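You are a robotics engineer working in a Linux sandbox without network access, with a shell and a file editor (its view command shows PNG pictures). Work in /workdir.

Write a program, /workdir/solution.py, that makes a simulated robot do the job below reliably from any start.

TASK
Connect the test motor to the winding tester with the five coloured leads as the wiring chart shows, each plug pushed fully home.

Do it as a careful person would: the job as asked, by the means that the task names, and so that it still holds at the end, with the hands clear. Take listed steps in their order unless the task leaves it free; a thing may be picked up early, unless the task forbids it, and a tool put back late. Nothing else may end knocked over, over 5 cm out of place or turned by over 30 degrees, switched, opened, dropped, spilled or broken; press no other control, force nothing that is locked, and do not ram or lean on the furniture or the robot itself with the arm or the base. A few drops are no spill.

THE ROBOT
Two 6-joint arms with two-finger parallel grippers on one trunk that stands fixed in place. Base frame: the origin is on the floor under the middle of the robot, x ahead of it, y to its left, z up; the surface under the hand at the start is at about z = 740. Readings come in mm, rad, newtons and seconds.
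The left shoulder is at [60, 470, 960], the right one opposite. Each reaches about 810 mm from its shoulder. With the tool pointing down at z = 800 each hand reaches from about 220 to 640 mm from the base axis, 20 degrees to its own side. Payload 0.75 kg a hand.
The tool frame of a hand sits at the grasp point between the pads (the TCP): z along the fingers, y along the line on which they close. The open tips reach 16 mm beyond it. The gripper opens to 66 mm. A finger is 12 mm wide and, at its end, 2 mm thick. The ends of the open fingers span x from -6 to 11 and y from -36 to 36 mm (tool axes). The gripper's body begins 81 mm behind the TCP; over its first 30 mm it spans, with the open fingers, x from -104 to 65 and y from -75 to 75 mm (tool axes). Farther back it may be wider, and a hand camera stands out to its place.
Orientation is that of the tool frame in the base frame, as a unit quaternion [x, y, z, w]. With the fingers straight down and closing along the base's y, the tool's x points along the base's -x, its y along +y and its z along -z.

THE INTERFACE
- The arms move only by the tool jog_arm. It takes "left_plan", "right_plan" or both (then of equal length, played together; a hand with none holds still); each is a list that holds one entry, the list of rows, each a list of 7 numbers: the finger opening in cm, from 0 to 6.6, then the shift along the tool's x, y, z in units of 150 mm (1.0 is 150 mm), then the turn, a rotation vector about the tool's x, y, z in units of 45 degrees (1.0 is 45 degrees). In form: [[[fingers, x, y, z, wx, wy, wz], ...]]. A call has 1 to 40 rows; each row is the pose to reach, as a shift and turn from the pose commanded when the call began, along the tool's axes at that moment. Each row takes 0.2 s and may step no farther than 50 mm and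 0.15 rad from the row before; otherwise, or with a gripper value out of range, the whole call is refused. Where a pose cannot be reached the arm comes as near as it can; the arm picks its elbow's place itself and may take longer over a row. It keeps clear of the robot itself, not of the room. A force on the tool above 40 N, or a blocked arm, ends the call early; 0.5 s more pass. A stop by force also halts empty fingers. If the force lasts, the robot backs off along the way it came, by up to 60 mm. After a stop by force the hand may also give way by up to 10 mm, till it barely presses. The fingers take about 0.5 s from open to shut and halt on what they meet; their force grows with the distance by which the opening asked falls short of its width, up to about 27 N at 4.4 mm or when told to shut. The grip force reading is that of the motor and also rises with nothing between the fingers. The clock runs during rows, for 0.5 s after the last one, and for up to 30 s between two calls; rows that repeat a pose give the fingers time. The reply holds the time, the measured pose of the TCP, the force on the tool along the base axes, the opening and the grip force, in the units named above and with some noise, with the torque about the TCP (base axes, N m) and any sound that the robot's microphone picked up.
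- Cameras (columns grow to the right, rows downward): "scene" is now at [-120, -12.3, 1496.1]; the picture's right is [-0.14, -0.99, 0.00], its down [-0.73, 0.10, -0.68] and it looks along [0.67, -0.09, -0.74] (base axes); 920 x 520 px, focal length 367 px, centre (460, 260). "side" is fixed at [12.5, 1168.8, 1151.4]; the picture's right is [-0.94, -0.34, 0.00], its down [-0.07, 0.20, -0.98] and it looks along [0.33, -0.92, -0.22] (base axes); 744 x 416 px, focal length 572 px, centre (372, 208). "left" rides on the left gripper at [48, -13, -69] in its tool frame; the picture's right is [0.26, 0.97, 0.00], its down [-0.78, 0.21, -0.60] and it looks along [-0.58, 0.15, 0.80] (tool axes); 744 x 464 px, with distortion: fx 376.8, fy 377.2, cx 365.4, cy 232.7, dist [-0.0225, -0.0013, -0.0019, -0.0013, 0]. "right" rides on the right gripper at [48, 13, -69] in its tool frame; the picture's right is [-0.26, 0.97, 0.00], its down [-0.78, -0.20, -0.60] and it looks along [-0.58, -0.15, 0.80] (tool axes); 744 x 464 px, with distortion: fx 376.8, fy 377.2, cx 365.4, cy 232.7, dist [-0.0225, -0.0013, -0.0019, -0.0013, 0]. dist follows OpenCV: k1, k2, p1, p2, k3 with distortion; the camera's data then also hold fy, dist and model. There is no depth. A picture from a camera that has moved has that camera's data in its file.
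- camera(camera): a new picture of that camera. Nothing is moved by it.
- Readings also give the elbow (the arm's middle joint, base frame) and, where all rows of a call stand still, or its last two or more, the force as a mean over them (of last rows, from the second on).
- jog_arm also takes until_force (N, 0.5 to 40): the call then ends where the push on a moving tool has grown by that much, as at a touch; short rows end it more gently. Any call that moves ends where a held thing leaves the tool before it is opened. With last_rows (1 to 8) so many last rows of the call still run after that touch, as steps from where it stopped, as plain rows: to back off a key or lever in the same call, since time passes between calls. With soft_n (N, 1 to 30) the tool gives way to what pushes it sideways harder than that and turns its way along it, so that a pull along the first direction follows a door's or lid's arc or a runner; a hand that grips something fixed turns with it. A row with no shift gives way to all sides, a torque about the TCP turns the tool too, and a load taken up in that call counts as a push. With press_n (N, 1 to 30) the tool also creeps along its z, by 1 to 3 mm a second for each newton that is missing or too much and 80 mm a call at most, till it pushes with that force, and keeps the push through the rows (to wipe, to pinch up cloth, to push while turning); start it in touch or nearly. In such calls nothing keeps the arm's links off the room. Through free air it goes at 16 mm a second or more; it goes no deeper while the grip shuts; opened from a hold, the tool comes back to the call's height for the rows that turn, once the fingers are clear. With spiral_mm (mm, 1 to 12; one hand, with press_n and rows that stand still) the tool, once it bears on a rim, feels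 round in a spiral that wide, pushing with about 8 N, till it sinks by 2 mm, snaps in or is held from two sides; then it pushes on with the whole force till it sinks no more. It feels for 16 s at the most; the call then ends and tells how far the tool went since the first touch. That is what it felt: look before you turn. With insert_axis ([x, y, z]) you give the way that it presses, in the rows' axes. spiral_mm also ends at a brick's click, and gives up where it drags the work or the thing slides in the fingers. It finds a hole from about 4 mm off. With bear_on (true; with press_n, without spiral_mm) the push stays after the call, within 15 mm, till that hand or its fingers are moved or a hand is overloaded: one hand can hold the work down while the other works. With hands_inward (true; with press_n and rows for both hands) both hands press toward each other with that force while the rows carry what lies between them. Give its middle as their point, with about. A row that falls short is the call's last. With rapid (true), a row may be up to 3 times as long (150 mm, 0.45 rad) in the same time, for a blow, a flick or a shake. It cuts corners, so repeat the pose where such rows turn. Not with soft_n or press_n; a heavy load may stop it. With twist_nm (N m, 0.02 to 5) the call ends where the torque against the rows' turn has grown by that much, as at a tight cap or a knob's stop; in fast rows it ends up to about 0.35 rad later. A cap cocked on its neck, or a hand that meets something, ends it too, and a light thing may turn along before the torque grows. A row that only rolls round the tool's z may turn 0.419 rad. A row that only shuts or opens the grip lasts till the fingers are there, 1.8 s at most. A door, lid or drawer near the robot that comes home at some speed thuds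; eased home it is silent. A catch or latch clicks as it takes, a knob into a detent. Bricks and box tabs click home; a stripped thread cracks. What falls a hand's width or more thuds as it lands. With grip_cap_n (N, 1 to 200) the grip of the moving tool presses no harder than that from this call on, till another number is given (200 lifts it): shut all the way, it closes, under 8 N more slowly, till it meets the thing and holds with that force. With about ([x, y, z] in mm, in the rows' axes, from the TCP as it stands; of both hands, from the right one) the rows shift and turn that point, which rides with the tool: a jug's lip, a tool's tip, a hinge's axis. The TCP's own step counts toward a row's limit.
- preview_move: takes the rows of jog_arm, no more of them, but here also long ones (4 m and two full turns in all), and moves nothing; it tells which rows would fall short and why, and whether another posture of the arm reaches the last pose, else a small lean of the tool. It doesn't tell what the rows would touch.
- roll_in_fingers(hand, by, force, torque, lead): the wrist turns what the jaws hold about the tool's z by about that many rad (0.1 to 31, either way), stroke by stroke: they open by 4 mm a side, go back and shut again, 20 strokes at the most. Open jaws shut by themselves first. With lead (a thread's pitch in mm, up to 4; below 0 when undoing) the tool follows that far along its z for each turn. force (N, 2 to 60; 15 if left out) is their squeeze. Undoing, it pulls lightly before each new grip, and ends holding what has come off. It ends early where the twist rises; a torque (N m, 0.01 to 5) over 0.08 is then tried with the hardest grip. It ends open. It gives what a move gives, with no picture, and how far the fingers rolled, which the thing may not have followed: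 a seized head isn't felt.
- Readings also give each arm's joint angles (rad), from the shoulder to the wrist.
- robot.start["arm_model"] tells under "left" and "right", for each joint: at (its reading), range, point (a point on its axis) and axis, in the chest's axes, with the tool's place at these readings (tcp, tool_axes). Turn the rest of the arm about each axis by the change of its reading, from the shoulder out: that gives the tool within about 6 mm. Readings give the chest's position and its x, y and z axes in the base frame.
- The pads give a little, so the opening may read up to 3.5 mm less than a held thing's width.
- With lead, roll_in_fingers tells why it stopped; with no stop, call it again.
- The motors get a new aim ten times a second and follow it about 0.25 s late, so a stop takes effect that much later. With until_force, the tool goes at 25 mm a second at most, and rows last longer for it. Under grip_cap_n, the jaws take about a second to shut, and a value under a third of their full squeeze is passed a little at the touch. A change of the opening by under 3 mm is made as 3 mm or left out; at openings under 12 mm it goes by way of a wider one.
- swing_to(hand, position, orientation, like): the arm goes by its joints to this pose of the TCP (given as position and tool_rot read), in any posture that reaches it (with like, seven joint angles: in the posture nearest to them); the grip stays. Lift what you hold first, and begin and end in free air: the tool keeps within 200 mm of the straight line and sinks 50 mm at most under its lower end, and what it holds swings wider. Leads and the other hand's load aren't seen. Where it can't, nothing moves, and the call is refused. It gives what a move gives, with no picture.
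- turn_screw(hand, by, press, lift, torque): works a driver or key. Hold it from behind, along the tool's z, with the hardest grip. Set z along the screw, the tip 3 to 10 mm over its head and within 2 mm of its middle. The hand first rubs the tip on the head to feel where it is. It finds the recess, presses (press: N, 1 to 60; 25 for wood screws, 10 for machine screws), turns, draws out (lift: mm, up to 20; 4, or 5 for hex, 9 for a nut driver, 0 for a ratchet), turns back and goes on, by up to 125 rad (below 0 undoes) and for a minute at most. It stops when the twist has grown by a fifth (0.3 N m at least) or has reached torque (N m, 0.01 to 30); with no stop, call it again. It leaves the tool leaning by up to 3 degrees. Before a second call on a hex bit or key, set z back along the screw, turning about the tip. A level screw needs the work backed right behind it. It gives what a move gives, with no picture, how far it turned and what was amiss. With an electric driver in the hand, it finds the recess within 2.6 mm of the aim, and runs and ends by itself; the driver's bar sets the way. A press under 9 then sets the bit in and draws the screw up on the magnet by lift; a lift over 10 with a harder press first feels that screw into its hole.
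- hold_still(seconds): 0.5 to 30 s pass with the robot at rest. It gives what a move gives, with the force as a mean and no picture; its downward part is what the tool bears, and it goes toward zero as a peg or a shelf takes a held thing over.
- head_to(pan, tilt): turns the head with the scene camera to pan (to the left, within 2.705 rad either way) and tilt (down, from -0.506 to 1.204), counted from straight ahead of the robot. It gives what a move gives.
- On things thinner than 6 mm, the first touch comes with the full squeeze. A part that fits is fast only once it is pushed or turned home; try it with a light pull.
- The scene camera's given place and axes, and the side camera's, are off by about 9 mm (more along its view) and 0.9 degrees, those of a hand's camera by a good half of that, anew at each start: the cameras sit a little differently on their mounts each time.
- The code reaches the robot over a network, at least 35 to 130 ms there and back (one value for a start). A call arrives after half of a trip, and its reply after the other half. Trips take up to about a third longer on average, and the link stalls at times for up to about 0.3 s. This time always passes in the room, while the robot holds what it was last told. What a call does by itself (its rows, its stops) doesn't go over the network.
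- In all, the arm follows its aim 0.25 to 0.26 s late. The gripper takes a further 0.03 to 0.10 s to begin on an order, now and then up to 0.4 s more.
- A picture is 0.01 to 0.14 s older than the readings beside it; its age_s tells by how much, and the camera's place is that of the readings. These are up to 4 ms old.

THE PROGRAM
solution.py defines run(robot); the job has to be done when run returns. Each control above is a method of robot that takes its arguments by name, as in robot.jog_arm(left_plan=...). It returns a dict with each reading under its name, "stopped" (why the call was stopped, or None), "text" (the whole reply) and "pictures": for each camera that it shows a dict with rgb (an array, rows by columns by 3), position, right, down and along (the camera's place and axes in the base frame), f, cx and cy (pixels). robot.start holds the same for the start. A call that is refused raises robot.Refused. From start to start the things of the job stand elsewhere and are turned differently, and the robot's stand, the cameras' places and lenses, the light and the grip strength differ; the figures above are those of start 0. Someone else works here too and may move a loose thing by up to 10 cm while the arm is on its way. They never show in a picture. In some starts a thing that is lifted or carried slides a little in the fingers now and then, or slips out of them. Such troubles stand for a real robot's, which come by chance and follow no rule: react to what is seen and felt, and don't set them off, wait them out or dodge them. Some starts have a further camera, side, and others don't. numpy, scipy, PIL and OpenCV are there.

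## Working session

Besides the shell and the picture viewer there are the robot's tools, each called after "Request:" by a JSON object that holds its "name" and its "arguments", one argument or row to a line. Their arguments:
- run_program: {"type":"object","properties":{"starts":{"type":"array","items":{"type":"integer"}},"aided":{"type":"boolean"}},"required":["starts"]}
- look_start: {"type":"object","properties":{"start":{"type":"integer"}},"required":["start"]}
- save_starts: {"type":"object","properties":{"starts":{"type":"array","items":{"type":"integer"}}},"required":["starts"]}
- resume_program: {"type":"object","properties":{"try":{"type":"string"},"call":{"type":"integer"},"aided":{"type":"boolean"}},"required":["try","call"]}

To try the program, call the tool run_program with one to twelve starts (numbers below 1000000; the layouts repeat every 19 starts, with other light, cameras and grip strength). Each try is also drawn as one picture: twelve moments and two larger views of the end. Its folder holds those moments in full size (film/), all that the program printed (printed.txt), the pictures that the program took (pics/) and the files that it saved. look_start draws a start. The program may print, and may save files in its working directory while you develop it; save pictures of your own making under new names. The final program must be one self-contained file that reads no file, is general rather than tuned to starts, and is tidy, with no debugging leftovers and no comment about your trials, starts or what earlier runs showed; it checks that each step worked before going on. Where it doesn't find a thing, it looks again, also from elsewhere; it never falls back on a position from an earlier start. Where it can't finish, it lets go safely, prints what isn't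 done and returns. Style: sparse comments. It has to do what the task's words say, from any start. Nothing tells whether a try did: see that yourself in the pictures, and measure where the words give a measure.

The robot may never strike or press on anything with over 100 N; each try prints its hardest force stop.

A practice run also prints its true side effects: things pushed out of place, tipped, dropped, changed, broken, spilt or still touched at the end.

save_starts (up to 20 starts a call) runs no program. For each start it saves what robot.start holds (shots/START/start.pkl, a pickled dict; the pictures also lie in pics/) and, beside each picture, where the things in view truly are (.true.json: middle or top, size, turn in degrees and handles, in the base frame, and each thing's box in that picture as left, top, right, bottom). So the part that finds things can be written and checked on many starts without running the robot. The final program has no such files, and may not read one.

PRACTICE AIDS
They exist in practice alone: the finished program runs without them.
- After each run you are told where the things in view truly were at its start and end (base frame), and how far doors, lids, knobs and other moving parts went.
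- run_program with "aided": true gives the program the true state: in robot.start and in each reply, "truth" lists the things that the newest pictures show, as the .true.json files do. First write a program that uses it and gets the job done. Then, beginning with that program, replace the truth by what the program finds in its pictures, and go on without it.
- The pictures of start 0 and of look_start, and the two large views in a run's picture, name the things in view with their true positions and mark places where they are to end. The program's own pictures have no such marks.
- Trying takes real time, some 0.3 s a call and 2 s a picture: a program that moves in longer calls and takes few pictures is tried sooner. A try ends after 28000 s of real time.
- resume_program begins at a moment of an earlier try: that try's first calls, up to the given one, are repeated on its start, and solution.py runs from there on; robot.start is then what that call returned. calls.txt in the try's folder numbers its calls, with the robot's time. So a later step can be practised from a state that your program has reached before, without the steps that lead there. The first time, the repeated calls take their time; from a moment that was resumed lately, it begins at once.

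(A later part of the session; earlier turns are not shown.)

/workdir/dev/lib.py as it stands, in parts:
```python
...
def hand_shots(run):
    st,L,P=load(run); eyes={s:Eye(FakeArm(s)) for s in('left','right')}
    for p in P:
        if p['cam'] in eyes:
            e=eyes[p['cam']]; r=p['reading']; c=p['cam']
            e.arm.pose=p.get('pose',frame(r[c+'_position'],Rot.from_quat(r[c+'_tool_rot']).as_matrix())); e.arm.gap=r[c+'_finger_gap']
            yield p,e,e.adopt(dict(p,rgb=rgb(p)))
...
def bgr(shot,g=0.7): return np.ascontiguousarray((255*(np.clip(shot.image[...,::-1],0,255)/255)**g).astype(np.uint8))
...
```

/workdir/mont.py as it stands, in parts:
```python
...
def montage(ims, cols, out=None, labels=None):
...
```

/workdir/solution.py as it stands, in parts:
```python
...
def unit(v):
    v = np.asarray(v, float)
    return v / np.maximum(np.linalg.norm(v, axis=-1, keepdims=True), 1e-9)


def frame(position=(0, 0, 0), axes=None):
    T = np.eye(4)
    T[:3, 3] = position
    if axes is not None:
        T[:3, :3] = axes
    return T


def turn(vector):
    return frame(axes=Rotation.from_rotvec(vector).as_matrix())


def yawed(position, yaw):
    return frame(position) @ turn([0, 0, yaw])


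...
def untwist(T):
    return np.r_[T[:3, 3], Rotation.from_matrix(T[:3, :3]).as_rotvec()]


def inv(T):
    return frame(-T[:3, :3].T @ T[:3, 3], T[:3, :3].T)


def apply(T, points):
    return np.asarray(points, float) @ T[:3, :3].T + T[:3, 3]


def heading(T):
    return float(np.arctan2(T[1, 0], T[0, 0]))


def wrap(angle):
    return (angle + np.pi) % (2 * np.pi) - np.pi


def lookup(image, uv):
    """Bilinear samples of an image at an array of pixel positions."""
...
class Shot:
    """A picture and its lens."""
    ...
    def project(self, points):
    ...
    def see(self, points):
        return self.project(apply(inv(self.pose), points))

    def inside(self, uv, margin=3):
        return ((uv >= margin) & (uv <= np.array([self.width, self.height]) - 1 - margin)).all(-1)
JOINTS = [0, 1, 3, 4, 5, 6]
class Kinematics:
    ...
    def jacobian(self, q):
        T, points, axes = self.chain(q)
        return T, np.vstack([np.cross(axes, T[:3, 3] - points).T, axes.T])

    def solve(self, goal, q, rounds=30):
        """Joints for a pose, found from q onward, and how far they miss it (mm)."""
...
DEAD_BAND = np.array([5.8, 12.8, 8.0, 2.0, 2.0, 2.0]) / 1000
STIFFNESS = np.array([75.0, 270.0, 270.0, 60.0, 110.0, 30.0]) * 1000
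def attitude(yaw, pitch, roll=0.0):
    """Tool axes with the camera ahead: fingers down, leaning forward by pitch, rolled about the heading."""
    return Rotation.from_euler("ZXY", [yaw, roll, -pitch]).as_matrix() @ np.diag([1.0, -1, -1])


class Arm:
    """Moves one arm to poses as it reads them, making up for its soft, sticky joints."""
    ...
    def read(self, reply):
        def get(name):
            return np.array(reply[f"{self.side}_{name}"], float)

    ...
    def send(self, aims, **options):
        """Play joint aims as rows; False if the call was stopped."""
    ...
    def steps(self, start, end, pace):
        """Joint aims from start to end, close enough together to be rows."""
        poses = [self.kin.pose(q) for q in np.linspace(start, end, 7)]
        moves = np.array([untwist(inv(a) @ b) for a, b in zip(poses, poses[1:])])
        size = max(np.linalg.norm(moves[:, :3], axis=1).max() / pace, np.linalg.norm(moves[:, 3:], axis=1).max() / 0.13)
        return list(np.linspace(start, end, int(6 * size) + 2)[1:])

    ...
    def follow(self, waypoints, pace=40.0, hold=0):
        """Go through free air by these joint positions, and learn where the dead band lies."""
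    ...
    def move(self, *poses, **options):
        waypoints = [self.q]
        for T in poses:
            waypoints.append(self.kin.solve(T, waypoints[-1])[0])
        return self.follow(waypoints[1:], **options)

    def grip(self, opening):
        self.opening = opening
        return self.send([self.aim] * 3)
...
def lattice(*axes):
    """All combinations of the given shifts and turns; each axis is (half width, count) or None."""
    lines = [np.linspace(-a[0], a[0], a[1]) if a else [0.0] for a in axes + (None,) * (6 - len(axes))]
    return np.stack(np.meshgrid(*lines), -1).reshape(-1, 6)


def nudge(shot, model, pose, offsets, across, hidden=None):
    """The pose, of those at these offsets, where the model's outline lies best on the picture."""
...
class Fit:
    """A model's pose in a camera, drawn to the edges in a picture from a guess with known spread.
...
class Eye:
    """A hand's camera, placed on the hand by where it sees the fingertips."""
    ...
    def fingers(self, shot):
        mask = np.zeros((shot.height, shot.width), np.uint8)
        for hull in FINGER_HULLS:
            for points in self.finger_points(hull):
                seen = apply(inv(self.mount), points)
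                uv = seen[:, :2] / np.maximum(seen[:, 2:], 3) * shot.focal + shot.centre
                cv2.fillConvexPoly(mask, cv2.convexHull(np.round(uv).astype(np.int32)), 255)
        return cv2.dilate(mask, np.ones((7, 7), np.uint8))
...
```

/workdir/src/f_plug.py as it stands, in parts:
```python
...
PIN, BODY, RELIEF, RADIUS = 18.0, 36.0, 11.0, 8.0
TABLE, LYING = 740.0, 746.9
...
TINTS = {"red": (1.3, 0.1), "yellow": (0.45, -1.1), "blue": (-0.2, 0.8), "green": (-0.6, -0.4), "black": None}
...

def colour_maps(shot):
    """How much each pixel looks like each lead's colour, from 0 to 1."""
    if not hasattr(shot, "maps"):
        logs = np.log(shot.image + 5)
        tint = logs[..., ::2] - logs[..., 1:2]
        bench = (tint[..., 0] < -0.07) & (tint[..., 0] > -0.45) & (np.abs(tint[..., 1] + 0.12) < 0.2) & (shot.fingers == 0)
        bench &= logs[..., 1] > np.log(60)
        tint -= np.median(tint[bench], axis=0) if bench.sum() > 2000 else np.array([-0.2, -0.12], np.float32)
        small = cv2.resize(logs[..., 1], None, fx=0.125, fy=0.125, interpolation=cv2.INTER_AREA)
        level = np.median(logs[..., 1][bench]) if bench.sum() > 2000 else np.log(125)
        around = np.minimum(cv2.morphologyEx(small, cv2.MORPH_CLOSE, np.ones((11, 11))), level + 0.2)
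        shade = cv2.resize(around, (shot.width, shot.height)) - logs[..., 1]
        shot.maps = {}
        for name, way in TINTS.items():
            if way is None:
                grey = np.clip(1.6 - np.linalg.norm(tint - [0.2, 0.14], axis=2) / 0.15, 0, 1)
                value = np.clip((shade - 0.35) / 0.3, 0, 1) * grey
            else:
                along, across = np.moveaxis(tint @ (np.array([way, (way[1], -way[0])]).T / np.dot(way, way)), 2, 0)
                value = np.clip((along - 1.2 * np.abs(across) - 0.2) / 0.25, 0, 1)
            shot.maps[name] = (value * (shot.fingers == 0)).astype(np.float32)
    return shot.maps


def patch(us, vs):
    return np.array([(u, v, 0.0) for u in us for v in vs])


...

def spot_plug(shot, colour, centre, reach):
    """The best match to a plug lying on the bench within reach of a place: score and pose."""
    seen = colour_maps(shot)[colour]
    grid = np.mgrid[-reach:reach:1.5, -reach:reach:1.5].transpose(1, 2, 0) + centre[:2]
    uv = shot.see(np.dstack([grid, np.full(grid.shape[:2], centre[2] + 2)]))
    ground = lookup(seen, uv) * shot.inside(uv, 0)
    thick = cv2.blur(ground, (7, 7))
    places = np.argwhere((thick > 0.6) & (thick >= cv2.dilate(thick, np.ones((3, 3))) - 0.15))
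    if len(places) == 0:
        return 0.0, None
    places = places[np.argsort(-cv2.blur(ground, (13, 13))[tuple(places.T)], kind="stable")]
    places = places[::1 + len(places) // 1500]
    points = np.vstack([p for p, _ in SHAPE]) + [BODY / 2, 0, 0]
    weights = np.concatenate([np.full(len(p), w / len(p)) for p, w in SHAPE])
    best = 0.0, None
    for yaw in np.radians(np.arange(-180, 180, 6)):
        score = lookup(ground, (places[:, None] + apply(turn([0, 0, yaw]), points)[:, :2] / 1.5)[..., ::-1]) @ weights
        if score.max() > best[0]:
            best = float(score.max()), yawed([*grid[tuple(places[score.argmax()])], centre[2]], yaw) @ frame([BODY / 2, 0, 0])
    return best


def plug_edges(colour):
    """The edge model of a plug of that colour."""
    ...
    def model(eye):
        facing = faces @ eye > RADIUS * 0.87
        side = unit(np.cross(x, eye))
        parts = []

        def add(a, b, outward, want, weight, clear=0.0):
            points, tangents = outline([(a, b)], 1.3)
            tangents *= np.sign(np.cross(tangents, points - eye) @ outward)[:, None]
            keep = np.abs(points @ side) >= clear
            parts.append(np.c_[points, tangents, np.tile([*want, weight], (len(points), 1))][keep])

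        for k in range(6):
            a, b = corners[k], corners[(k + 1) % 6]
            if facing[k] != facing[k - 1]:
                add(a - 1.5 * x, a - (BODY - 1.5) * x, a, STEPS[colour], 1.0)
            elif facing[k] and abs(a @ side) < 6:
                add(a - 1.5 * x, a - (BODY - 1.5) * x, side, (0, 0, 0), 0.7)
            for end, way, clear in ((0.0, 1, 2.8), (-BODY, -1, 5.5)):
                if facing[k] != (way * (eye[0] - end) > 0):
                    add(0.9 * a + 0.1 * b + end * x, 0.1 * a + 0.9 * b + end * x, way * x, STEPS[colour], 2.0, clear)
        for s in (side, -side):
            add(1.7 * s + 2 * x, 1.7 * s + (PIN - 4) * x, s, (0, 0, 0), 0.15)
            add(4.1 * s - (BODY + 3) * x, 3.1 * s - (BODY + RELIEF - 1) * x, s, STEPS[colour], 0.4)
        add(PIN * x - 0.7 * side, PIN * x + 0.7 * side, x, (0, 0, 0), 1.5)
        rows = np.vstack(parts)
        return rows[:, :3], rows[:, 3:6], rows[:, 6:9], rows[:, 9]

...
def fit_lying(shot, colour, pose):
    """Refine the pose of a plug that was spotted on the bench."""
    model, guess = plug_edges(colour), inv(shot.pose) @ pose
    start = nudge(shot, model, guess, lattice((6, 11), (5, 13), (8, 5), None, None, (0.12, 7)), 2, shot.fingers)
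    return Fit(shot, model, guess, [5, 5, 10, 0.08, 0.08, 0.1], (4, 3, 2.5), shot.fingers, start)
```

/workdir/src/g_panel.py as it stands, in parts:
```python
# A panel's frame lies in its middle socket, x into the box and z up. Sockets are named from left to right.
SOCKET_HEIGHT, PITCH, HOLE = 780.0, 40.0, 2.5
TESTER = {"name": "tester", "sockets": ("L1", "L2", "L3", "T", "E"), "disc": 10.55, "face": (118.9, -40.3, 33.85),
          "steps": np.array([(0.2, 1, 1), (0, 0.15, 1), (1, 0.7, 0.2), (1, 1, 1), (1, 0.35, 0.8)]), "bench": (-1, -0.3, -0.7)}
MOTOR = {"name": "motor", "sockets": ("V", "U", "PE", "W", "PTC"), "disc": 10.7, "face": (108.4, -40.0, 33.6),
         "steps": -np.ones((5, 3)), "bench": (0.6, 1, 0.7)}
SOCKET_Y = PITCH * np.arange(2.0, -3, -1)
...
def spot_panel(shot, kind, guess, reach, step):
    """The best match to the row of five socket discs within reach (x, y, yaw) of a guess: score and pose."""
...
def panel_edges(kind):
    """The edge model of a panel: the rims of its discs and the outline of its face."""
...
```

```bash
cd /workdir && python - <<'E'
s=open('src/g_panel.py').read()
s=s.replace('''"bench": (-1, -0.3, -0.7)}''','''"bench": (-1, -0.3, -0.7),
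          "solids": [((0, -120, -60), (170, 120, 35)), ((95, -120, 0), (170, 120, 84))]}''')
s=s.replace('''"bench": (0.6, 1, 0.7)}''','''"bench": (0.6, 1, 0.7),
         "solids": [((0, -110, -60), (50, 110, 35)), ((45, -125, -60), (180, 115, 100))]}''')
s=s.replace("SOCKET_HEIGHT, PITCH, HOLE = 780.0, 40.0, 2.5","SOCKET_HEIGHT, PITCH = 781.0, 40.0")
s+='''

def veil(shot, solids):
    """Mask of the fingers and of these boxes, each a pose with its lowest and highest corner."""
    mask = shot.fingers.copy()
    for pose, low, high in solids:
        seen = apply(inv(shot.pose) @ pose, np.stack(np.meshgrid(*zip(low, high)), -1).reshape(-1, 3))
        if seen[:, 2].min() > 10:
            cv2.fillConvexPoly(mask, cv2.convexHull(np.round(shot.project(seen)).astype(np.int32)), 255)
    return mask


class Panel:
    """A box with five sockets, and the plugs that are home in it."""

    def __init__(self, kind):
        self.kind, self.name, self.edges = kind, kind["name"], panel_edges(kind)
        self.pose, self.home = None, {}

    def socket(self, name):
        return frame([0, SOCKET_Y[self.kind["sockets"].index(name)], 0])

    def plugs(self, pose=None):
        pose = self.pose if pose is None else pose
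        return [(pose @ self.socket(name), low, high) for name in self.home.values()
                for low, high in (((-BODY, -8, -8), (0, 8, 8)), ((-70, -4, -8), (-BODY, 4, 4)))]

    def solids(self):
        return [(self.pose, low, high) for low, high in self.kind["solids"]] + self.plugs()

    def track(self, shot, pose, slack, hidden=()):
        """Fit the panel near a pose that may be off by slack (mm)."""
        mask, guess = veil(shot, self.plugs(pose) + list(hidden)), inv(shot.pose) @ pose
        start = guess
        for size in (slack, 1.5):
            offsets = lattice((size, 13), (size, 9), (size * (size > 4), 3), (min(0.008 * size, 0.04), 3), None, (min(0.008 * size, 0.04), 5))
            start = nudge(shot, self.edges, start, offsets, 2.5, mask)
        return Fit(shot, self.edges, guess, np.repeat([slack, 0.006 * slack], 3), (4, 3, 3), mask, start)
'''
open('src/g_panel.py','w').write(s)

s=open('src/f_plug.py').read()
a=s.index('def colour_maps'); b=s.index('def patch')
s=s[:a]+'''def colour_maps(shot):
    """How much each pixel looks like each lead's colour, or like anything else but the bench, from 0 to 1."""
    if not hasattr(shot, "maps"):
        logs = np.log(shot.image + 5)
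        tint = logs[..., ::2] - logs[..., 1:2]
        bench = (tint[..., 0] < -0.07) & (tint[..., 0] > -0.45) & (np.abs(tint[..., 1] + 0.12) < 0.2) & (shot.fingers == 0)
        bench &= logs[..., 1] > np.log(60)
        tint -= np.median(tint[bench], axis=0) if bench.sum() > 2000 else np.array([-0.2, -0.12], np.float32)
        small = cv2.resize(logs[..., 1], None, fx=0.125, fy=0.125, interpolation=cv2.INTER_AREA)
        level = np.median(logs[..., 1][bench]) if bench.sum() > 2000 else np.log(125)
        around = np.minimum(cv2.morphologyEx(small, cv2.MORPH_CLOSE, np.ones((11, 11))), level + 0.2)
        shade = cv2.resize(around, (shot.width, shot.height)) - logs[..., 1]
        shot.maps = {"other": np.clip((np.linalg.norm(cv2.blur(tint, (3, 3)), axis=2) - 0.14) / 0.06, 0, 1)}
        for name, way in TINTS.items():
            if way is None:
                grey = np.clip(1.6 - np.linalg.norm(tint - [0.2, 0.14], axis=2) / 0.15, 0, 1)
                value = np.clip((shade - 0.35) / 0.3, 0, 1) * grey
            else:
                along, across = np.moveaxis(tint @ (np.array([way, (way[1], -way[0])]).T / np.dot(way, way)), 2, 0)
                value = np.clip((along - 1.2 * np.abs(across) - 0.2) / 0.25, 0, 1)
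            shot.maps[name] = (value * (shot.fingers == 0)).astype(np.float32)
    return shot.maps


'''+s[b:]
s=s.replace('''def spot_plug(shot, colour, centre, reach):''','''def spot_plug(shot, colour, centre, reach, hidden):''').replace('''seen = colour_maps(shot)[colour]
''','''seen = colour_maps(shot)[colour] * (hidden == 0)
''')
s=s.replace("add(1.7 * s + 2 * x, 1.7 * s + (PIN - 4) * x, s, (0, 0, 0), 0.15)","add(1.8 * s + 2 * x, 1.8 * s + (PIN - 4) * x, s, (0, 0, 0), 0.1)")
s+='''

def fit_held(shot, colour, guess, slack):
    """Fit a plug in the fingers near a pose in the camera; slack 1 allows for creep, 3 for a slip."""
    model, start = plug_edges(colour), guess
    if slack > 1:
        start = nudge(shot, model, start, lattice((4 * slack, 17), (1.5, 3), (1.5 * slack, 3), (0.52, 3), (0.08 * slack, 5), (0.05, 3)), 3, shot.fingers)
    start = nudge(shot, model, start, lattice((2, 9), (1, 5), None, None, None, (0.03, 3)), 2, shot.fingers)
    fits = [Fit(shot, model, guess @ turn([roll, 0, 0]), [2 * slack, 1.5, slack, 0.15, 0.03 * slack, 0.04], (3, 2.5, 2.5), shot.fingers, start @ turn([roll, 0, 0]))
            for roll in (0, -0.35, 0.35)]
    return max(fits, key=lambda fit: fit.share + 0.05 * (fit is fits[0]))
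'''
open('src/f_plug.py','w').write(s)
E
cat > src/h_plan.py <<'E'
LEAN = np.radians(32)
SEED = np.array([0.6, 0.3, 1.3, -0.5, 1.0, -1.8])


def up(height):
    return frame([0, 0, height])


def level(pose):
    return yawed(pose[:3, 3], heading(pose))


def middle(plug):
    return apply(plug, [-BODY / 2, 0, 0])


def hull(opening):
    """Points on the outside of a hand, in tool axes: fingers, rail, camera and the block behind."""
    points = []
    for back in np.linspace(0, 97, 15):
        for x in np.linspace(-4.8 - 0.35 * back, min(5 + 0.33 * back, 28), 2 + int(back / 12)):
            points += [(x, side * (opening / 2 + 1.8 + 0.43 * back), 16 - back) for side in (1, -1)]
    for xs, half, zs in (((-40, 28), 75, (-81, -111)), ((30, 65), 35, (-69, -111)), ((-104, -40), 24, (-84, -135))):
        points += [(x, y, z) for x in np.linspace(*xs, 6) for y in np.linspace(-half, half, 1 + half // 6) for z in zs]
    return np.array(points)


def clearance(points, solids):
    gaps = [np.inf]
    for pose, low, high in solids:
        local = apply(inv(pose), points)
        gaps.append(np.linalg.norm(np.maximum(np.maximum(low - local, local - high), 0), axis=1).min())
    return min(gaps)


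def posture(kin, pose):
    """Joints that reach a pose well inside their ranges with the wrist bent the usual way, or None."""
    for spin in (0, 2.0, 4.0):
        q, miss = kin.solve(pose, SEED + [0, 0, 0, 0, 0, spin], 40)
        room = np.minimum(q - kin.limits[:, 0], kin.limits[:, 1] - q)
        if miss < 0.5 and room.min() > 0.06 and q[4] > 0.2 and abs(q[3]) < 2.2:
            return q
    return None


class Grasp:
    """A way to take a lying plug: the tool's pose in the plug's frame, and the opening."""

    def __init__(self, opening=30.0, offset=0.0, lean=LEAN, roll=0.0, yaw=0.0, lift=0.0):
        axes = attitude(yaw, lean, roll)
        lowest = min(axes[2] @ [x, y, 16] for x in (-4.8, 5) for y in (opening / 2 + 1, -opening / 2 - 1))
        depth = (LYING - TABLE - lift + lowest) / axes[2, 2]
        self.pose = frame([-15.3, offset, 0] - axes[:, 2] * depth, axes)
        self.opening = opening
        self.points = apply(self.pose, hull(opening))


FIRM = Grasp()


class Ground:
    """What lies around a plug, in the plug's frame, from one picture."""

    def __init__(self, shot, colour, plug):
        maps = colour_maps(shot)
        own = cv2.dilate(maps[colour], np.ones((7, 7))) > 0.3
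        self.layers = {name: layer for name, layer in maps.items() if name not in (colour, "other")}
        self.layers["other"] = (maps["other"] * ~own).astype(np.float32)
        self.busy = cv2.blur(np.maximum.reduce([*self.layers.values(), (shot.fingers > 0).astype(np.float32)]), (3, 3))
        self.shot, self.plug = shot, plug

    def sample(self, points, layer=None):
        uv = self.shot.see(apply(self.plug, np.asarray(points) - [0, 0, 3]))
        return np.where(self.shot.inside(uv), lookup(self.busy if layer is None else self.layers[layer], uv), layer is None)

    def room(self):
        """Free width from the plug's axis to its left and right, where the fingers go."""
        widths = np.arange(9.5, 22)
        taken = [self.sample([patch(np.arange(-25, -7, 2), [side * w]) for w in widths]) for side in (1, -1)]
        return [np.append(widths[(t > 0.6).sum(1) >= 2], 22.0)[0] for t in taken]

    def straddle(self):
        """Opening and sideways offset that keep the fingers off the neighbours."""
        left, right = np.clip(np.array(self.room()) - 4.5, 10.5, 15)
        return left + right, (left - right) / 2

    def neighbour(self):
        """The colour that crowds the plug most."""
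        points = patch(np.arange(-30, -2, 2), np.arange(-14, 15, 2))
        return max(TINTS, key=lambda name: self.sample(points, name).sum() if name in self.layers else -1)

    def places(self, sign):
        """Poses nearby where the plug might be laid, the most promising first."""
        moves = lattice((80, 17), (80, 17))[:, :3]
        needs = np.vstack([patch(np.arange(-44, 16, 4), (-7, 0, 7)), patch(np.arange(-28, -3, 4), (-19, -15, -11, 11, 15, 19))])
        options = []
        for yaw in sign * np.radians(np.arange(10, 111, 10)):
            swing = wrap(yaw - heading(self.plug))
            pivot = frame([-BODY / 2, 0, 0]) @ turn([0, 0, swing]) @ frame([BODY / 2, 0, 0])
            clutter = self.sample(moves[:, None] + apply(pivot, needs)).sum(1)
            cost = 12 * clutter + np.linalg.norm(moves, axis=1) + np.maximum(moves[:, 0], 0) + 30 * abs(swing)
            options += [(cost[k], self.plug @ frame(moves[k]) @ pivot) for k in np.argsort(cost)[:120]]
        return [pose for _, pose in sorted(options, key=lambda option: option[0])]
E
cat > src/i_work.py <<'E'
HOME_DEPTH = 17.0


class Trouble(Exception):
    pass


class Hand:
    """One arm with its camera: it takes the plugs on its side to its panel."""

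    def __init__(self, robot, side, panel, panels):
        self.arm = Arm(robot, side)
        self.eye = Eye(self.arm)
        self.sign, self.panel, self.panels = self.arm.sign, panel, panels
        self.lying = {}
        self.held = self.taken_from = None

    def solids(self):
        return [solid for panel in self.panels for solid in panel.solids()]

    def go(self, *poses, **options):
        if not self.arm.move(*poses, **options):
            raise Trouble("the arm was stopped")

    def travel(self, pose):
        q = posture(self.arm.kin, pose)
        if q is None:
            raise Trouble("a place is out of reach")
        if not self.arm.follow([q]):
            raise Trouble("the arm was stopped")

    def lookout(self, x, y, yaw=90, z=1070):
        return frame([x, self.sign * y, z], attitude(self.sign * np.radians(yaw), LEAN))

    def begin(self):
        pose = self.lookout(370, 400)
        q, like = posture(self.arm.kin, pose), np.zeros(7)
        like[JOINTS] = q
        self.arm.read(self.arm.robot.swing_to(hand=self.arm.side, position=pose[:3, 3].tolist(), like=like.tolist(),
                                              orientation=Rotation.from_matrix(pose[:3, :3]).as_quat().tolist()))
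        self.arm.aim = q if self.arm.reply["stopped"] is None else self.arm.q

    def park(self):
        self.arm.opening = 66.0
        self.travel(self.lookout(370, 400))

    def survey(self, wanted):
        """Look over the bench from one place after another, till these plugs have been seen."""
        scores = {}
        self.arm.opening = 66.0
        for count, place in enumerate([(370, 400), (370, 270), (430, 330, 60), (330, 130, 60), (400, 40, 30), (300, 330, 110)]):
            self.travel(self.lookout(*place))
            shot = self.eye.look()
            mask = veil(shot, self.solids())
            for colour in wanted:
                score, pose = spot_plug(shot, colour, np.array([380, self.sign * (place[1] + 30), LYING]), 230, mask)
                note(self, "survey", colour=colour, score=score, plug=pose)  #dev
                if score > scores.get(colour, 0.5):
                    scores[colour], self.lying[colour] = score, pose
            if count and all(scores.get(colour, 0) > 0.7 for colour in wanted):
                break

    def sight(self, colour, plug, reach):
        """The lying plug's pose near where it was, and the picture."""
        shot = self.eye.look()
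        score, pose = spot_plug(shot, colour, middle(plug), reach, veil(shot, self.solids()))
        fit = fit_lying(shot, colour, pose) if score > 0.45 else None
        note(self, "sight", colour=colour, score=score, plug=plug, fit=fit)  #dev
        if fit is None or fit.share < 0.3:
            self.lying.pop(colour, None)
            raise Trouble(f"the {colour} plug is not where it was")
        self.lying[colour] = level(shot.pose @ fit.pose)
        return self.lying[colour], shot

    def inspect(self, colour):
        """Hover over a plug and see how it lies."""
        if colour not in self.lying:
            self.survey([colour])
        if colour not in self.lying:
            raise Trouble(f"the {colour} plug is nowhere to be seen")
        plug = self.lying[colour]
        for _ in range(3):
            yaw = np.clip(self.sign * heading(plug) if abs(wrap(heading(plug) - self.sign)) < 1.6 else 1.2, 0.3, 1.9)
            over = yawed([*middle(plug)[:2], LYING + 125], self.sign * yaw)
            self.arm.opening = 66.0
            self.travel(over @ frame([-28, 0, 0], attitude(0, LEAN)))
            before, (plug, shot) = plug, self.sight(colour, plug, 130)
            if np.linalg.norm(middle(plug) - middle(before)) < 25:
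                break
        return plug, Ground(shot, colour, plug)

    def can_take(self, plug, grasp, margin):
        points = apply(plug, grasp.points)
        return (clearance(points, self.solids()) > margin
                and all(posture(self.arm.kin, up(z) @ plug @ grasp.pose) is not None for z in (0, 110)))

    def plan_shift(self, plug, ground):
        """An upright grasp and a place nearby from which the plug can then be taken firmly."""
        opening, offset = ground.straddle()
        lift = 4.0 if min(ground.room()) < 13 else 0.5
        grasps = [Grasp(min(opening, 24), offset * (roll == 0), np.radians(lean), np.radians(roll), yaw, lift * (roll == 0))
                  for yaw in (0, np.pi) for roll in (0, 14, -14, 27, -27) for lean in (8, 0, -12)]
        for margin in (12, 5, 1):
            grasps_here = [grasp for grasp in grasps if self.can_take(plug, grasp, margin)]
            for place in ground.places(self.sign)[:400] if grasps_here else []:
                if self.can_take(place, FIRM, 12):
                    for grasp in grasps_here:
                        if self.can_take(place, grasp, margin):
                            return grasp, place
        raise Trouble("there is no room to take a plug")

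    def take(self, colour, plug, grasp):
        arm = self.arm
        arm.opening = grasp.opening
        self.travel(up(110) @ plug @ grasp.pose)
        for height in (35, 16):
            self.go(up(height) @ plug @ grasp.pose)
            plug, _ = self.sight(colour, plug, 30)
        for _ in range(3):
            self.go(up(-0.5) @ plug @ grasp.pose, pace=12)
            miss = apply(inv(plug), arm.pose[:3, 3]) - grasp.pose[:3, 3]
            note(self, "down", miss=miss)  #dev
            if miss[2] < 1.2 or arm.force[2] > 8:
                break
        if miss[2] > 3 or abs(miss[1]) > 4:
            raise Trouble(f"something kept the fingers from the {colour} plug")
        arm.grip(0.0)
        self.taken_from = plug, grasp
        self.held = inv(arm.pose) @ plug
        self.held[1, 3] = inv(grasp.pose @ frame([0, grasp.pose[1, 3], 0]))[1, 3] * 0 + self.centred(self.held)
        self.go(up(25) @ plug @ grasp.pose, pace=12)
        self.feel(colour, self.eye.look(), 3)

    @staticmethod
    def centred(held):
        return held[1, 3] - apply(held, [-16, 0, 0])[1]

    def feel(self, colour, shot, slack):
        """Check that the plug is still in the fingers, and see how it sits there."""
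        if self.arm.gap < 9:
            note(self, "lost", colour=colour)  #dev
            self.held = None
            raise Trouble(f"the {colour} plug is not in the fingers")
        guess = inv(self.eye.mount) @ self.held
        fit = fit_held(shot, colour, guess, slack)
        if fit.share < 0.6 and slack < 3:
            fit = max(fit, fit_held(shot, colour, guess, 3), key=lambda f: f.share)
        note(self, "feel", colour=colour, fit=fit, guess=guess)  #dev
        if fit.share < 0.3 or self.arm.gap > 16.5:
            raise Trouble(f"the {colour} plug sits badly in the fingers")
        self.held = self.eye.mount @ fit.pose

    def lay(self, colour, place, grasp):
        self.go(up(25) @ place @ grasp.pose)
        self.go(up(1) @ place @ grasp.pose, pace=12)
        self.arm.grip(grasp.opening)
        self.held, self.lying[colour] = None, place
        self.go(up(30) @ place @ grasp.pose, up(110) @ place @ grasp.pose, pace=25)

    def fetch(self, colour):
        """Take a plug firmly; one that lies awkwardly is first laid in a better place."""
        for shifts in range(4):
            plug, ground = self.inspect(colour)
            grasp = Grasp(*ground.straddle())
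            note(self, "ground", room=ground.room(), gap_to=clearance(apply(plug, grasp.points), self.solids()))  #dev
            if (min(ground.room()) >= 13 or shifts > 1) and self.can_take(plug, grasp, 6):
                self.take(colour, plug, grasp)
                return self.go(up(135) @ plug @ frame([-25, 0, 0]) @ grasp.pose)
            grasp, place = self.plan_shift(plug, ground)
            note(self, "shift", plug=plug, place=place, grasp=grasp.pose)  #dev
            self.take(colour, plug, grasp)
            self.lay(colour, place, grasp)
        raise Trouble(f"the {colour} plug could not be laid clear")

    def aimed(self, socket, roll, tip, rise=0.0):
        """The tool pose that holds the plug on a socket's axis with its tip that deep."""
        held = FIRM.pose @ (inv(FIRM.pose) if self.held is None else self.held)
        x = held[:3, 0]
        y = unit(np.cross([0, 0, 1], x))
        return socket @ turn([roll, 0, 0]) @ frame([tip - PIN, 0, rise]) @ inv(frame(held[:3, 3], np.c_[x, y, np.cross(x, y)])) @ FIRM.pose

    def choose_roll(self, socket):
        """The roll about a socket's axis that suits the arm best."""
        options = []
        for roll in self.sign * np.radians(np.arange(-45, 31, 5)):
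            pose = self.aimed(socket, roll, PIN)
            q = posture(self.arm.kin, pose)
            if q is not None and posture(self.arm.kin, self.aimed(socket, roll, -35, 120)) is not None:
                near = clearance(apply(pose, hull(24)), self.panel.plugs())
                options.append(((roll / 0.5) ** 2 + 7 * max(0, 0.5 - q[4]) + 14 * max(0, q[1] - 1.05) + max(0, 3 - near), roll))
        if not options:
            raise Trouble("a socket is out of reach")
        return min(options)[1]

    def view_panel(self, name, reach):
        """Look down on the panel from above a socket, and find it anew."""
        panel = self.panel
        roll = self.choose_roll(panel.pose @ panel.socket(name))
        self.travel(self.aimed(panel.pose @ panel.socket(name), roll, -35, 120))
        shot = self.eye.look()
        fit = panel.track(shot, panel.pose, 7, self.in_hand()) if reach < 20 else None
        if fit is None or fit.share < 0.55:
            score, pose = spot_panel(shot, panel.kind, panel.pose, (45, 45, 0.12), 1.0)
            fit = panel.track(shot, pose, 7, self.in_hand()) if score > 0.4 else None
        note(self, "view", fit=fit, roll=roll, panel=panel.pose)  #dev
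        if fit is None or fit.share < 0.45:
            raise Trouble(f"the {panel.name} is not where it was")
        panel.pose = shot.pose @ fit.pose
        return shot, roll

    def in_hand(self):
        if self.held is None:
            return []
        plug = self.arm.pose @ self.held
        return [(plug, (-BODY, -8, -8), (0.5, 8, 8)), (plug, (0, -2.6, -2.6), (PIN + 0.5, 2.6, 2.6))]


class Insertion:
    """Brings the plug in a hand into a socket, by the hand's camera."""

    def __init__(self, hand, colour, name):
        self.hand, self.arm, self.colour, self.name = hand, hand.arm, colour, name
        self.offset = hand.panel.socket(name)
        self.bias = np.zeros(3)

    def look(self, slack=3):
        hand = self.hand
        shot = hand.eye.look()
        hand.feel(self.colour, shot, 1)
        fit = hand.panel.track(shot, self.panel, slack, hand.in_hand())
        if fit.share > 0.35:
            self.panel = shot.pose @ fit.pose
        self.tip = apply(inv(self.panel @ self.offset) @ self.arm.pose @ hand.held, [PIN, 0, 0])
        note(hand, "aim", fit=fit, tip=self.tip, panel=self.panel, name=self.name)  #dev
        return fit.share > 0.35

    def goal(self, tip, rise=0.0):
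        return self.hand.aimed(self.panel @ self.offset @ frame(self.bias), self.roll, tip, rise)

    def check_grip(self):
        shift = untwist(FIRM.pose @ self.hand.held)
        axis = (FIRM.pose @ self.hand.held)[:3, 0]
        if not -6 < shift[0] < 7 or abs(axis[2]) > 0.2 or apply(FIRM.pose @ self.hand.held, [-16, 0, 0])[2] < -3.5:
            raise Trouble(f"the {self.colour} plug has slid in the fingers")

    def approach(self):
        shot, self.roll = self.hand.view_panel(self.name, 0)
        self.panel = self.hand.panel.pose
        self.hand.feel(self.colour, shot, 3)
        self.check_grip()
        for tip, rise in ((-20, 45), (-12, 0)):
            self.hand.go(self.goal(tip, rise))
            if not self.look(6):
                raise Trouble(f"socket {self.name} cannot be seen")
        self.check_grip()

    def align(self):
        """Creep up to the socket till the tip is on its axis."""
        for k in range(12):
            self.hand.go(self.goal(-7 if self.tip[0] > -2.2 else min(self.tip[0] + 3.5, -1.8) if self.tip[0] > -9 else -6.5), pace=10)
            self.look()
            if self.tip[0] > -3.6 and np.linalg.norm((self.tip - self.bias)[1:]) < 0.6 + 0.07 * k:
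                return

    def press(self, tip, force):
        """Aim the tip that deep, with the joints wound up for that force along the axis."""
        arm, axis = self.arm, self.panel[:3, 0]
        q = arm.kin.solve(self.goal(tip), arm.q)[0]
        pose, J = arm.kin.jacobian(q)
        way = np.linalg.lstsq(J, np.r_[axis, 0, 0, 0], rcond=None)[0] * (1 if force >= 0 else -1)
        torque = J.T @ np.r_[axis, np.cross(pose[:3, :3] @ self.hand.held[:3, 3], axis)] * force
        aim = q + arm.sag + DEAD_BAND * np.tanh(8 * way / np.abs(way).max()) + torque / STIFFNESS
        rows = arm.steps(arm.aim, aim, 12)
        done = arm.send(rows + rows[-1:])
        note(self.hand, "press", force=force, lag=np.linalg.norm(arm.kin.pose(arm.aim)[:3, 3] - arm.pose[:3, 3]))  #dev
        return done

    def push(self):
        """Push step by step, harder where the plug stalls; True once it is home."""
        force, depth, seated = 0.0, self.tip[0], 0
        while force < 22:
            if not self.press(depth + (1.3 if depth < 2 else 2.0), force):
                return False
            self.look()
            seated = seated + 1 if self.tip[0] > HOME_DEPTH - 0.7 else 0
            if seated > 1 and self.tip[0] > HOME_DEPTH:
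                return True
            if self.tip[0] < depth + (0.5 if depth < 2 else 1.0):
                force += 1.5 if depth < 2 else 2.0
            depth = max(depth, self.tip[0])
            if depth < 2.5 and force > 5:
                return False
        return False

    def run(self):
        hand = self.hand
        self.approach()
        for k in range(6):
            self.bias = apply(turn([self.roll, 0, 0]), [0, 0, (0, 0, 1.1, -1.1, 2, -2)[k]])
            self.align()
            unloaded = self.panel
            home = self.push()
            self.panel = unloaded
            hand.go(self.goal(self.tip[0]), pace=15)
            if home:
                break
            hand.go(self.goal(-9), pace=8)
            self.look(6)
            self.check_grip()
        else:
            raise Trouble(f"the {self.colour} plug did not go into {self.name}")
        self.arm.grip(24.0)
        clear = [self.goal(PIN - 3, 25), self.goal(-5, 60)]
        hand.held, hand.panel.home[self.colour] = None, self.name
        del hand.lying[self.colour]
        hand.go(*clear, pace=15)
        self.arm.opening = 66.0
        hand.view_panel(self.name, 0)
E
cat > src/z_run.py <<'E'
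CHART = {"red": ("L1", "U"), "yellow": ("L2", "V"), "blue": ("L3", "W"), "black": ("T", "PTC"), "green": ("E", "PE")}


def run(robot):
    robot = Tap(robot)  #dev
    panels = [Panel(TESTER), Panel(MOTOR)]
    hands = [Hand(robot, side, panel, panels) for side, panel in zip(("left", "right"), panels)]
    robot.hands = hands  #dev
    try:
        for hand in hands:
            hand.begin()
        scene = Shot(robot.camera(camera="scene")["pictures"]["scene"])
        for hand in hands:
            score, hand.panel.pose = spot_panel(scene, hand.panel.kind, frame([540, hand.sign * 140, SOCKET_HEIGHT]), (90, 200, 0.42), 3)
        for hand in hands:
            hand.survey(list(CHART))
            hand.view_panel(hand.panel.kind["sockets"][2], 45)
            hand.park()
        order = sorted(CHART, key=lambda c: -sum(h.lying[c][0, 3] if c in h.lying else 0 for h in hands))
        for colour in order:
            for hand, name in zip(hands, CHART[colour]):
                hand.fetch(colour)
                Insertion(hand, colour, name).run()
                hand.park()
    finally:
        robot.save()  #dev
E
cat > dev/log.py <<'E'
import pickle, time
np.set_printoptions(precision=1, suppress=True, linewidth=200)
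class Tap:
    def __init__(s,robot): s.r=robot; s.start=robot.start; s.Refused=robot.Refused; s.log=[]; s.n=0; s.truth=None; s.heard=None; s.hands=[]
    def __getattr__(s,name):
        f=getattr(s.r,name)
        def g(**k):
            o=f(**k); s.n+=1
            if 'truth' in o and name=='camera': s.truth=o['truth']
            if o.get('heard') or o.get('stopped'): print(s.n,'   !!',o.get('heard'),o.get('stopped'))
            s.log.append((name,s.n,k,{a:b for a,b in o.items() if a not in('pictures','text')},{c:{a:b for a,b in p.items() if a!='rgb'} for c,p in o.get('pictures',{}).items()}))
            return o
        return g
    def note(s,tag,**k): s.log.append(('note',s.n,tag,k))
    def save(s): pickle.dump(({a:b for a,b in s.start.items() if a!='pictures'},s.log),open('log.pkl','wb'))
def state(h):
    A=h.arm
    return dict(side=A.side,q=A.q,aim=A.aim,pose=A.pose,gap=A.gap,opening=A.opening,sag=A.sag.copy(),mount=h.eye.mount,held=h.held,lying=dict(h.lying),ppose=h.panel.pose,home=dict(h.panel.home))
def note(h,tag,**k):
    R=h.arm.robot; out=[]
    for a,b in list(k.items()):
        if isinstance(b,Fit): k[a]=dict(pose=b.pose,share=b.share,count=b.count); out.append('%.2f/%d'%(b.share,b.count))
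        elif isinstance(b,np.ndarray) and b.shape==(4,4):
            if a not in('guess','panel') or tag=='view': out.append('%s %s %.0f'%(a,b[:3,3].round(),np.degrees(heading(b))))
        elif isinstance(b,float): out.append('%s %.2f'%(a,b))
        else: out.append(str(np.round(b,1)) if isinstance(b,(list,np.ndarray)) else str(b))
    if tag=='feel' and k['fit']:
        H=FIRM.pose@h.eye.mount@k['fit']['pose']; d=untwist(H); out.append('%s %s gap %.1f'%(d[:3],np.degrees(d[3:]).round(),h.arm.gap))
    if tag in('down','press'): out.append('F %s'%h.arm.force.round())
    print(R.n,h.arm.side[0],tag,*out)
    R.note(tag,**{**state(h),**k},all=[state(x) for x in R.hands])
E
cat > build.py <<'E'
import sys,glob
parts=[open(f).read() for f in sorted(glob.glob('/workdir/src/[a-z]_*.py'))]
dev=len(sys.argv)>1
text='\n\n'.join(parts)
if dev: text+='\n\n'+open('/workdir/dev/log.py').read()+''.join(open(f).read() for f in sys.argv[2:])
else: text=''.join(l for l in text.splitlines(True) if not l.rstrip().endswith('#dev'))
open('/workdir/solution.py','w').write(text)
compile(text,'solution.py','exec')
E
sed -i 's/self.held\[1, 3\] = inv(grasp.pose.*$/self.held[1, 3] -= apply(self.held, [-16, 0, 0])[1]/' src/i_work.py
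python - <<'E'
s=open('/workdir/src/i_work.py').read()
a=s.index('    @staticmethod\n    def centred'); b=s.index('    def feel')
open('/workdir/src/i_work.py','w').write(s[:a]+s[b:])
E
python build.py dev; cd dev; python - <<'E'
from lib import *
print(FIRM.pose.round(2))
import time
ims=[]
for run in ('010_start1','010_start6','010_start9','010_start10'):
  for p,e,sh in hand_shots(run):
    if p['tag']!='hover': continue
    t=p['plug']; c=t['name'].split()[0]
    sc,X=spot_plug(sh,c,np.array(t['centre']),60,sh.fingers)
    if X is None or sc<.45: print('miss'); continue
    f=fit_lying(sh,c,X); P=level(sh.pose@f.pose); t0=time.time(); G=Ground(sh,c,P); pl=G.places(e.arm.sign)
    print(run,c,G.room(),G.neighbour(),untwist(inv(P)@pl[0]).round(1),round(time.time()-t0,2))
    im=bgr(sh); im[...,2]=np.maximum(im[...,2],(G.busy*255).astype(np.uint8)); ims.append(cv2.resize(im,None,fx=.5,fy=.5))
montage(ims[:25],5,'../view/a.png')
E
```

```text
[[  0.85   0.     0.53 -21.06]
 [  0.    -1.     0.     0.  ]
 [  0.53   0.    -0.85   9.21]
 [  0.     0.     0.     1.  ]]
010_start1 black [np.float64(22.0), np.float64(22.0)] red [-0.1  2.1  0.   0.   0.   0.1] 0.04
010_start1 green [np.float64(22.0), np.float64(22.0)] black [-0.2  2.3  0.   0.   0.   0.1] 0.04
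010_start1 blue [np.float64(22.0), np.float64(22.0)] black [-0.1 -2.   0.   0.   0.  -0.1] 0.04
010_start1 black [np.float64(22.0), np.float64(22.0)] red [-0.1 -1.6  0.   0.   0.  -0.1] 0.04
010_start1 green [np.float64(22.0), np.float64(22.0)] black [ -0.  -10.2   0.    0.    0.   -0. ] 0.04
010_start6 black [np.float64(22.0), np.float64(15.5)] blue [-0.1 11.9  0.   0.   0.   0.1] 0.04
010_start6 green [np.float64(22.0), np.float64(22.0)] black [-0.2  2.4  0.   0.   0.   0.1] 0.04
010_start6 red [np.float64(22.0), np.float64(22.0)] black [-10.1 -21.4   0.    0.    0.   -0.1] 0.04
010_start6 yellow [np.float64(22.0), np.float64(22.0)] black [ -0.  -20.9   0.    0.    0.   -0.1] 0.04
010_start6 black [np.float64(22.0), np.float64(22.0)] red [-0.2  3.   0.   0.   0.   0.2] 0.04
010_start6 green [np.float64(22.0), np.float64(22.0)] black [-10.    0.1   0.    0.    0.    0. ] 0.04
010_start9 yellow [np.float64(22.0), np.float64(22.0)] black [-0.1 11.5  0.   0.   0.   0.1] 0.04
010_start9 blue [np.float64(22.0), np.float64(22.0)] black [ -1.  -15.8   0.    0.    0.   -0.3] 0.05
010_start9 black [np.float64(22.0), np.float64(22.0)] red [-0.3 -3.1  0.   0.   0.  -0.2] 0.04
010_start9 green [np.float64(22.0), np.float64(9.5)] red [-0. 20.  0.  0.  0. -0.] 0.04
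010_start9 red [np.float64(10.5), np.float64(22.0)] blue [-0.  41.1  0.   0.   0.   0.1] 0.04
010_start9 blue [np.float64(22.0), np.float64(22.0)] black [-10.2 -12.4   0.    0.    0.   -0.1] 0.04
010_start9 black [np.float64(22.0), np.float64(22.0)] red [-0.2 -2.9  0.   0.   0.  -0.2] 0.04
010_start9 green [np.float64(22.0), np.float64(22.0)] black [-0.  -9.9  0.   0.   0.   0. ] 0.04
010_start10 yellow [np.float64(12.5), np.float64(22.0)] black [ -0.5 -14.2   0.    0.    0.   -0.2] 0.04
010_start10 black [np.float64(22.0), np.float64(9.5)] red [-0.  19.7  0.   0.   0.  -0. ] 0.04
010_start10 green [np.float64(22.0), np.float64(22.0)] black [-0.   9.9  0.   0.   0.  -0. ] 0.04
010_start10 black [np.float64(22.0), np.float64(22.0)] red [-0.  -1.2  0.   0.   0.  -0.1] 0.04
010_start10 green [np.float64(22.0), np.float64(22.0)] black [-0.2  2.5  0.   0.   0.   0.1] 0.04
```

View /workdir/view/a.png

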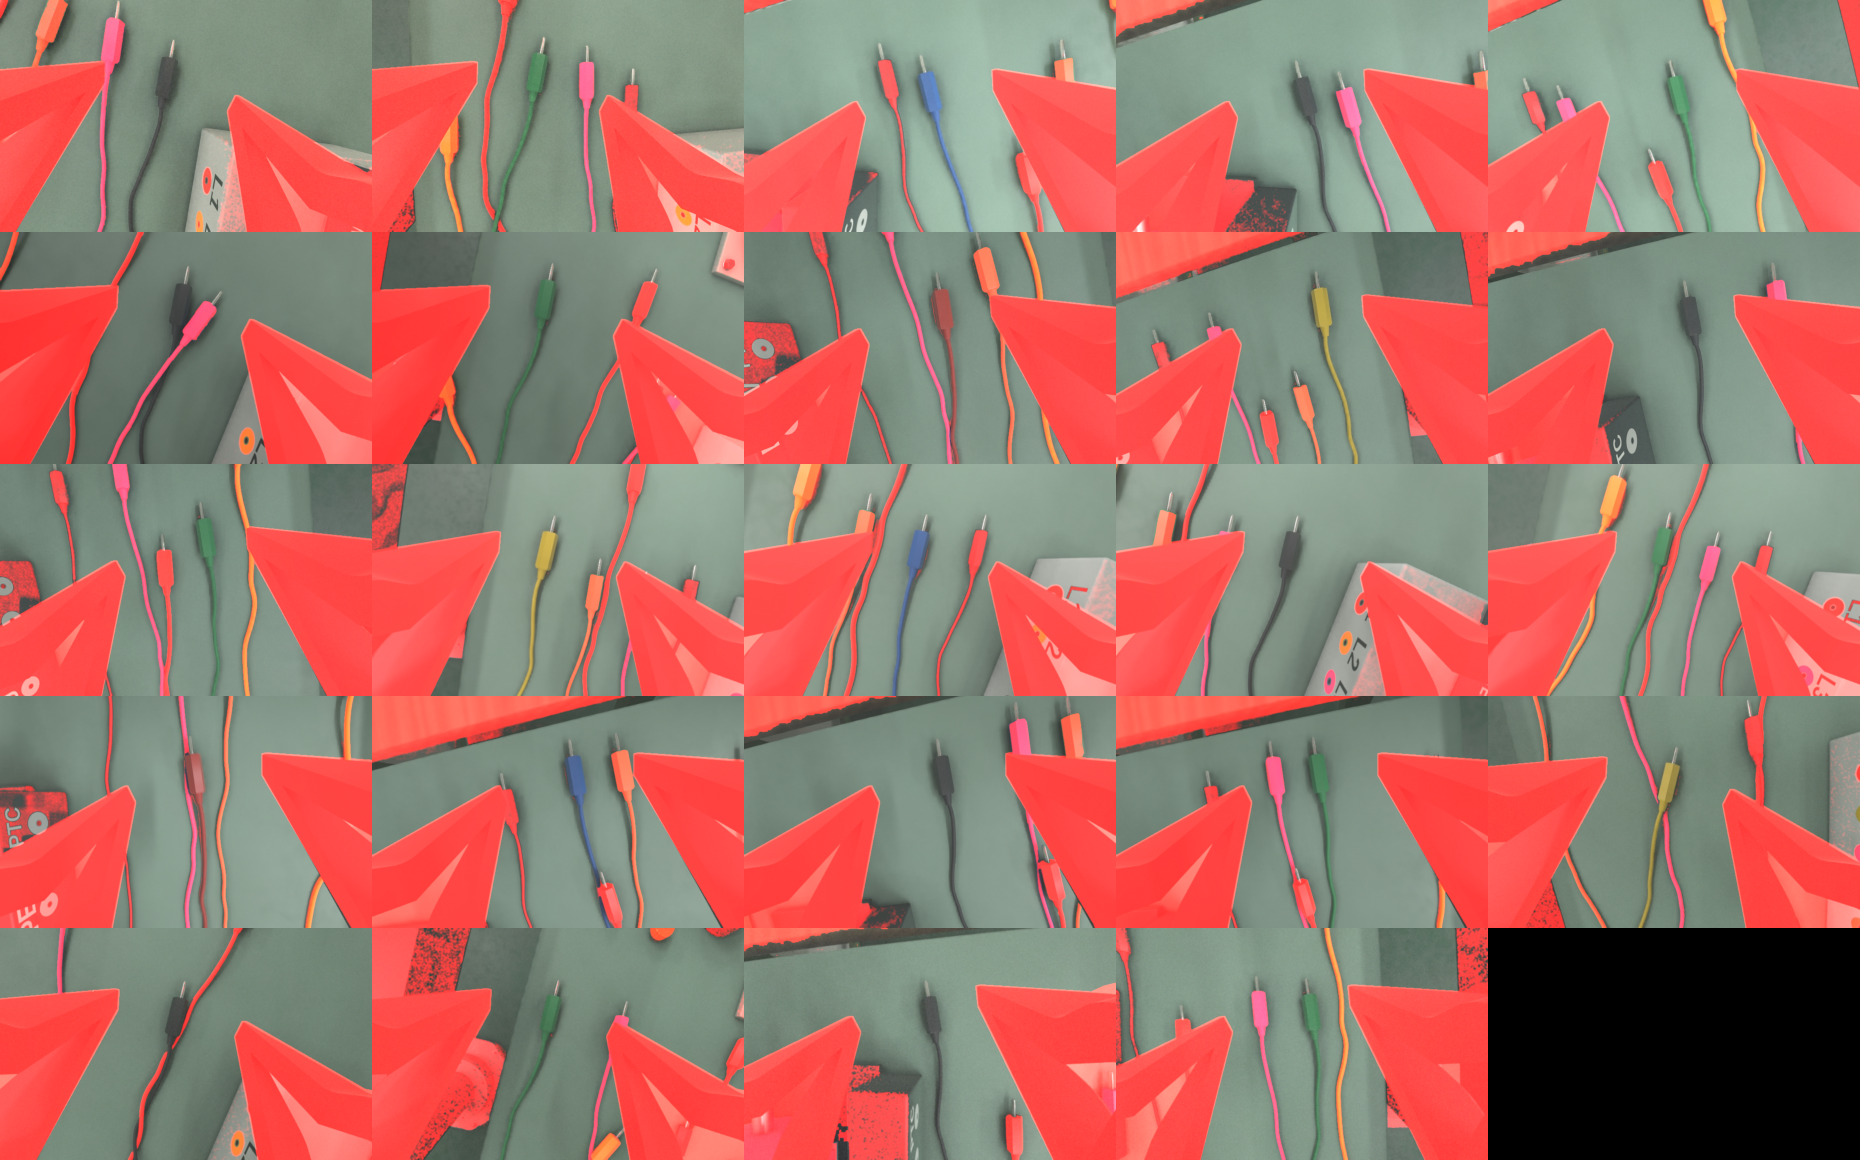

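```bash
cd /workdir && python - <<'E'
s=open('src/h_plan.py').read()
s=s.replace("return [pose for _, pose in sorted(options, key=lambda option: option[0])]","return [pose for _, pose in sorted(options, key=lambda option: option[0]) if pose[0, 3] > 280]")
open('src/h_plan.py','w').write(s)
E
python build.py dev
```

```text
(no output)
```

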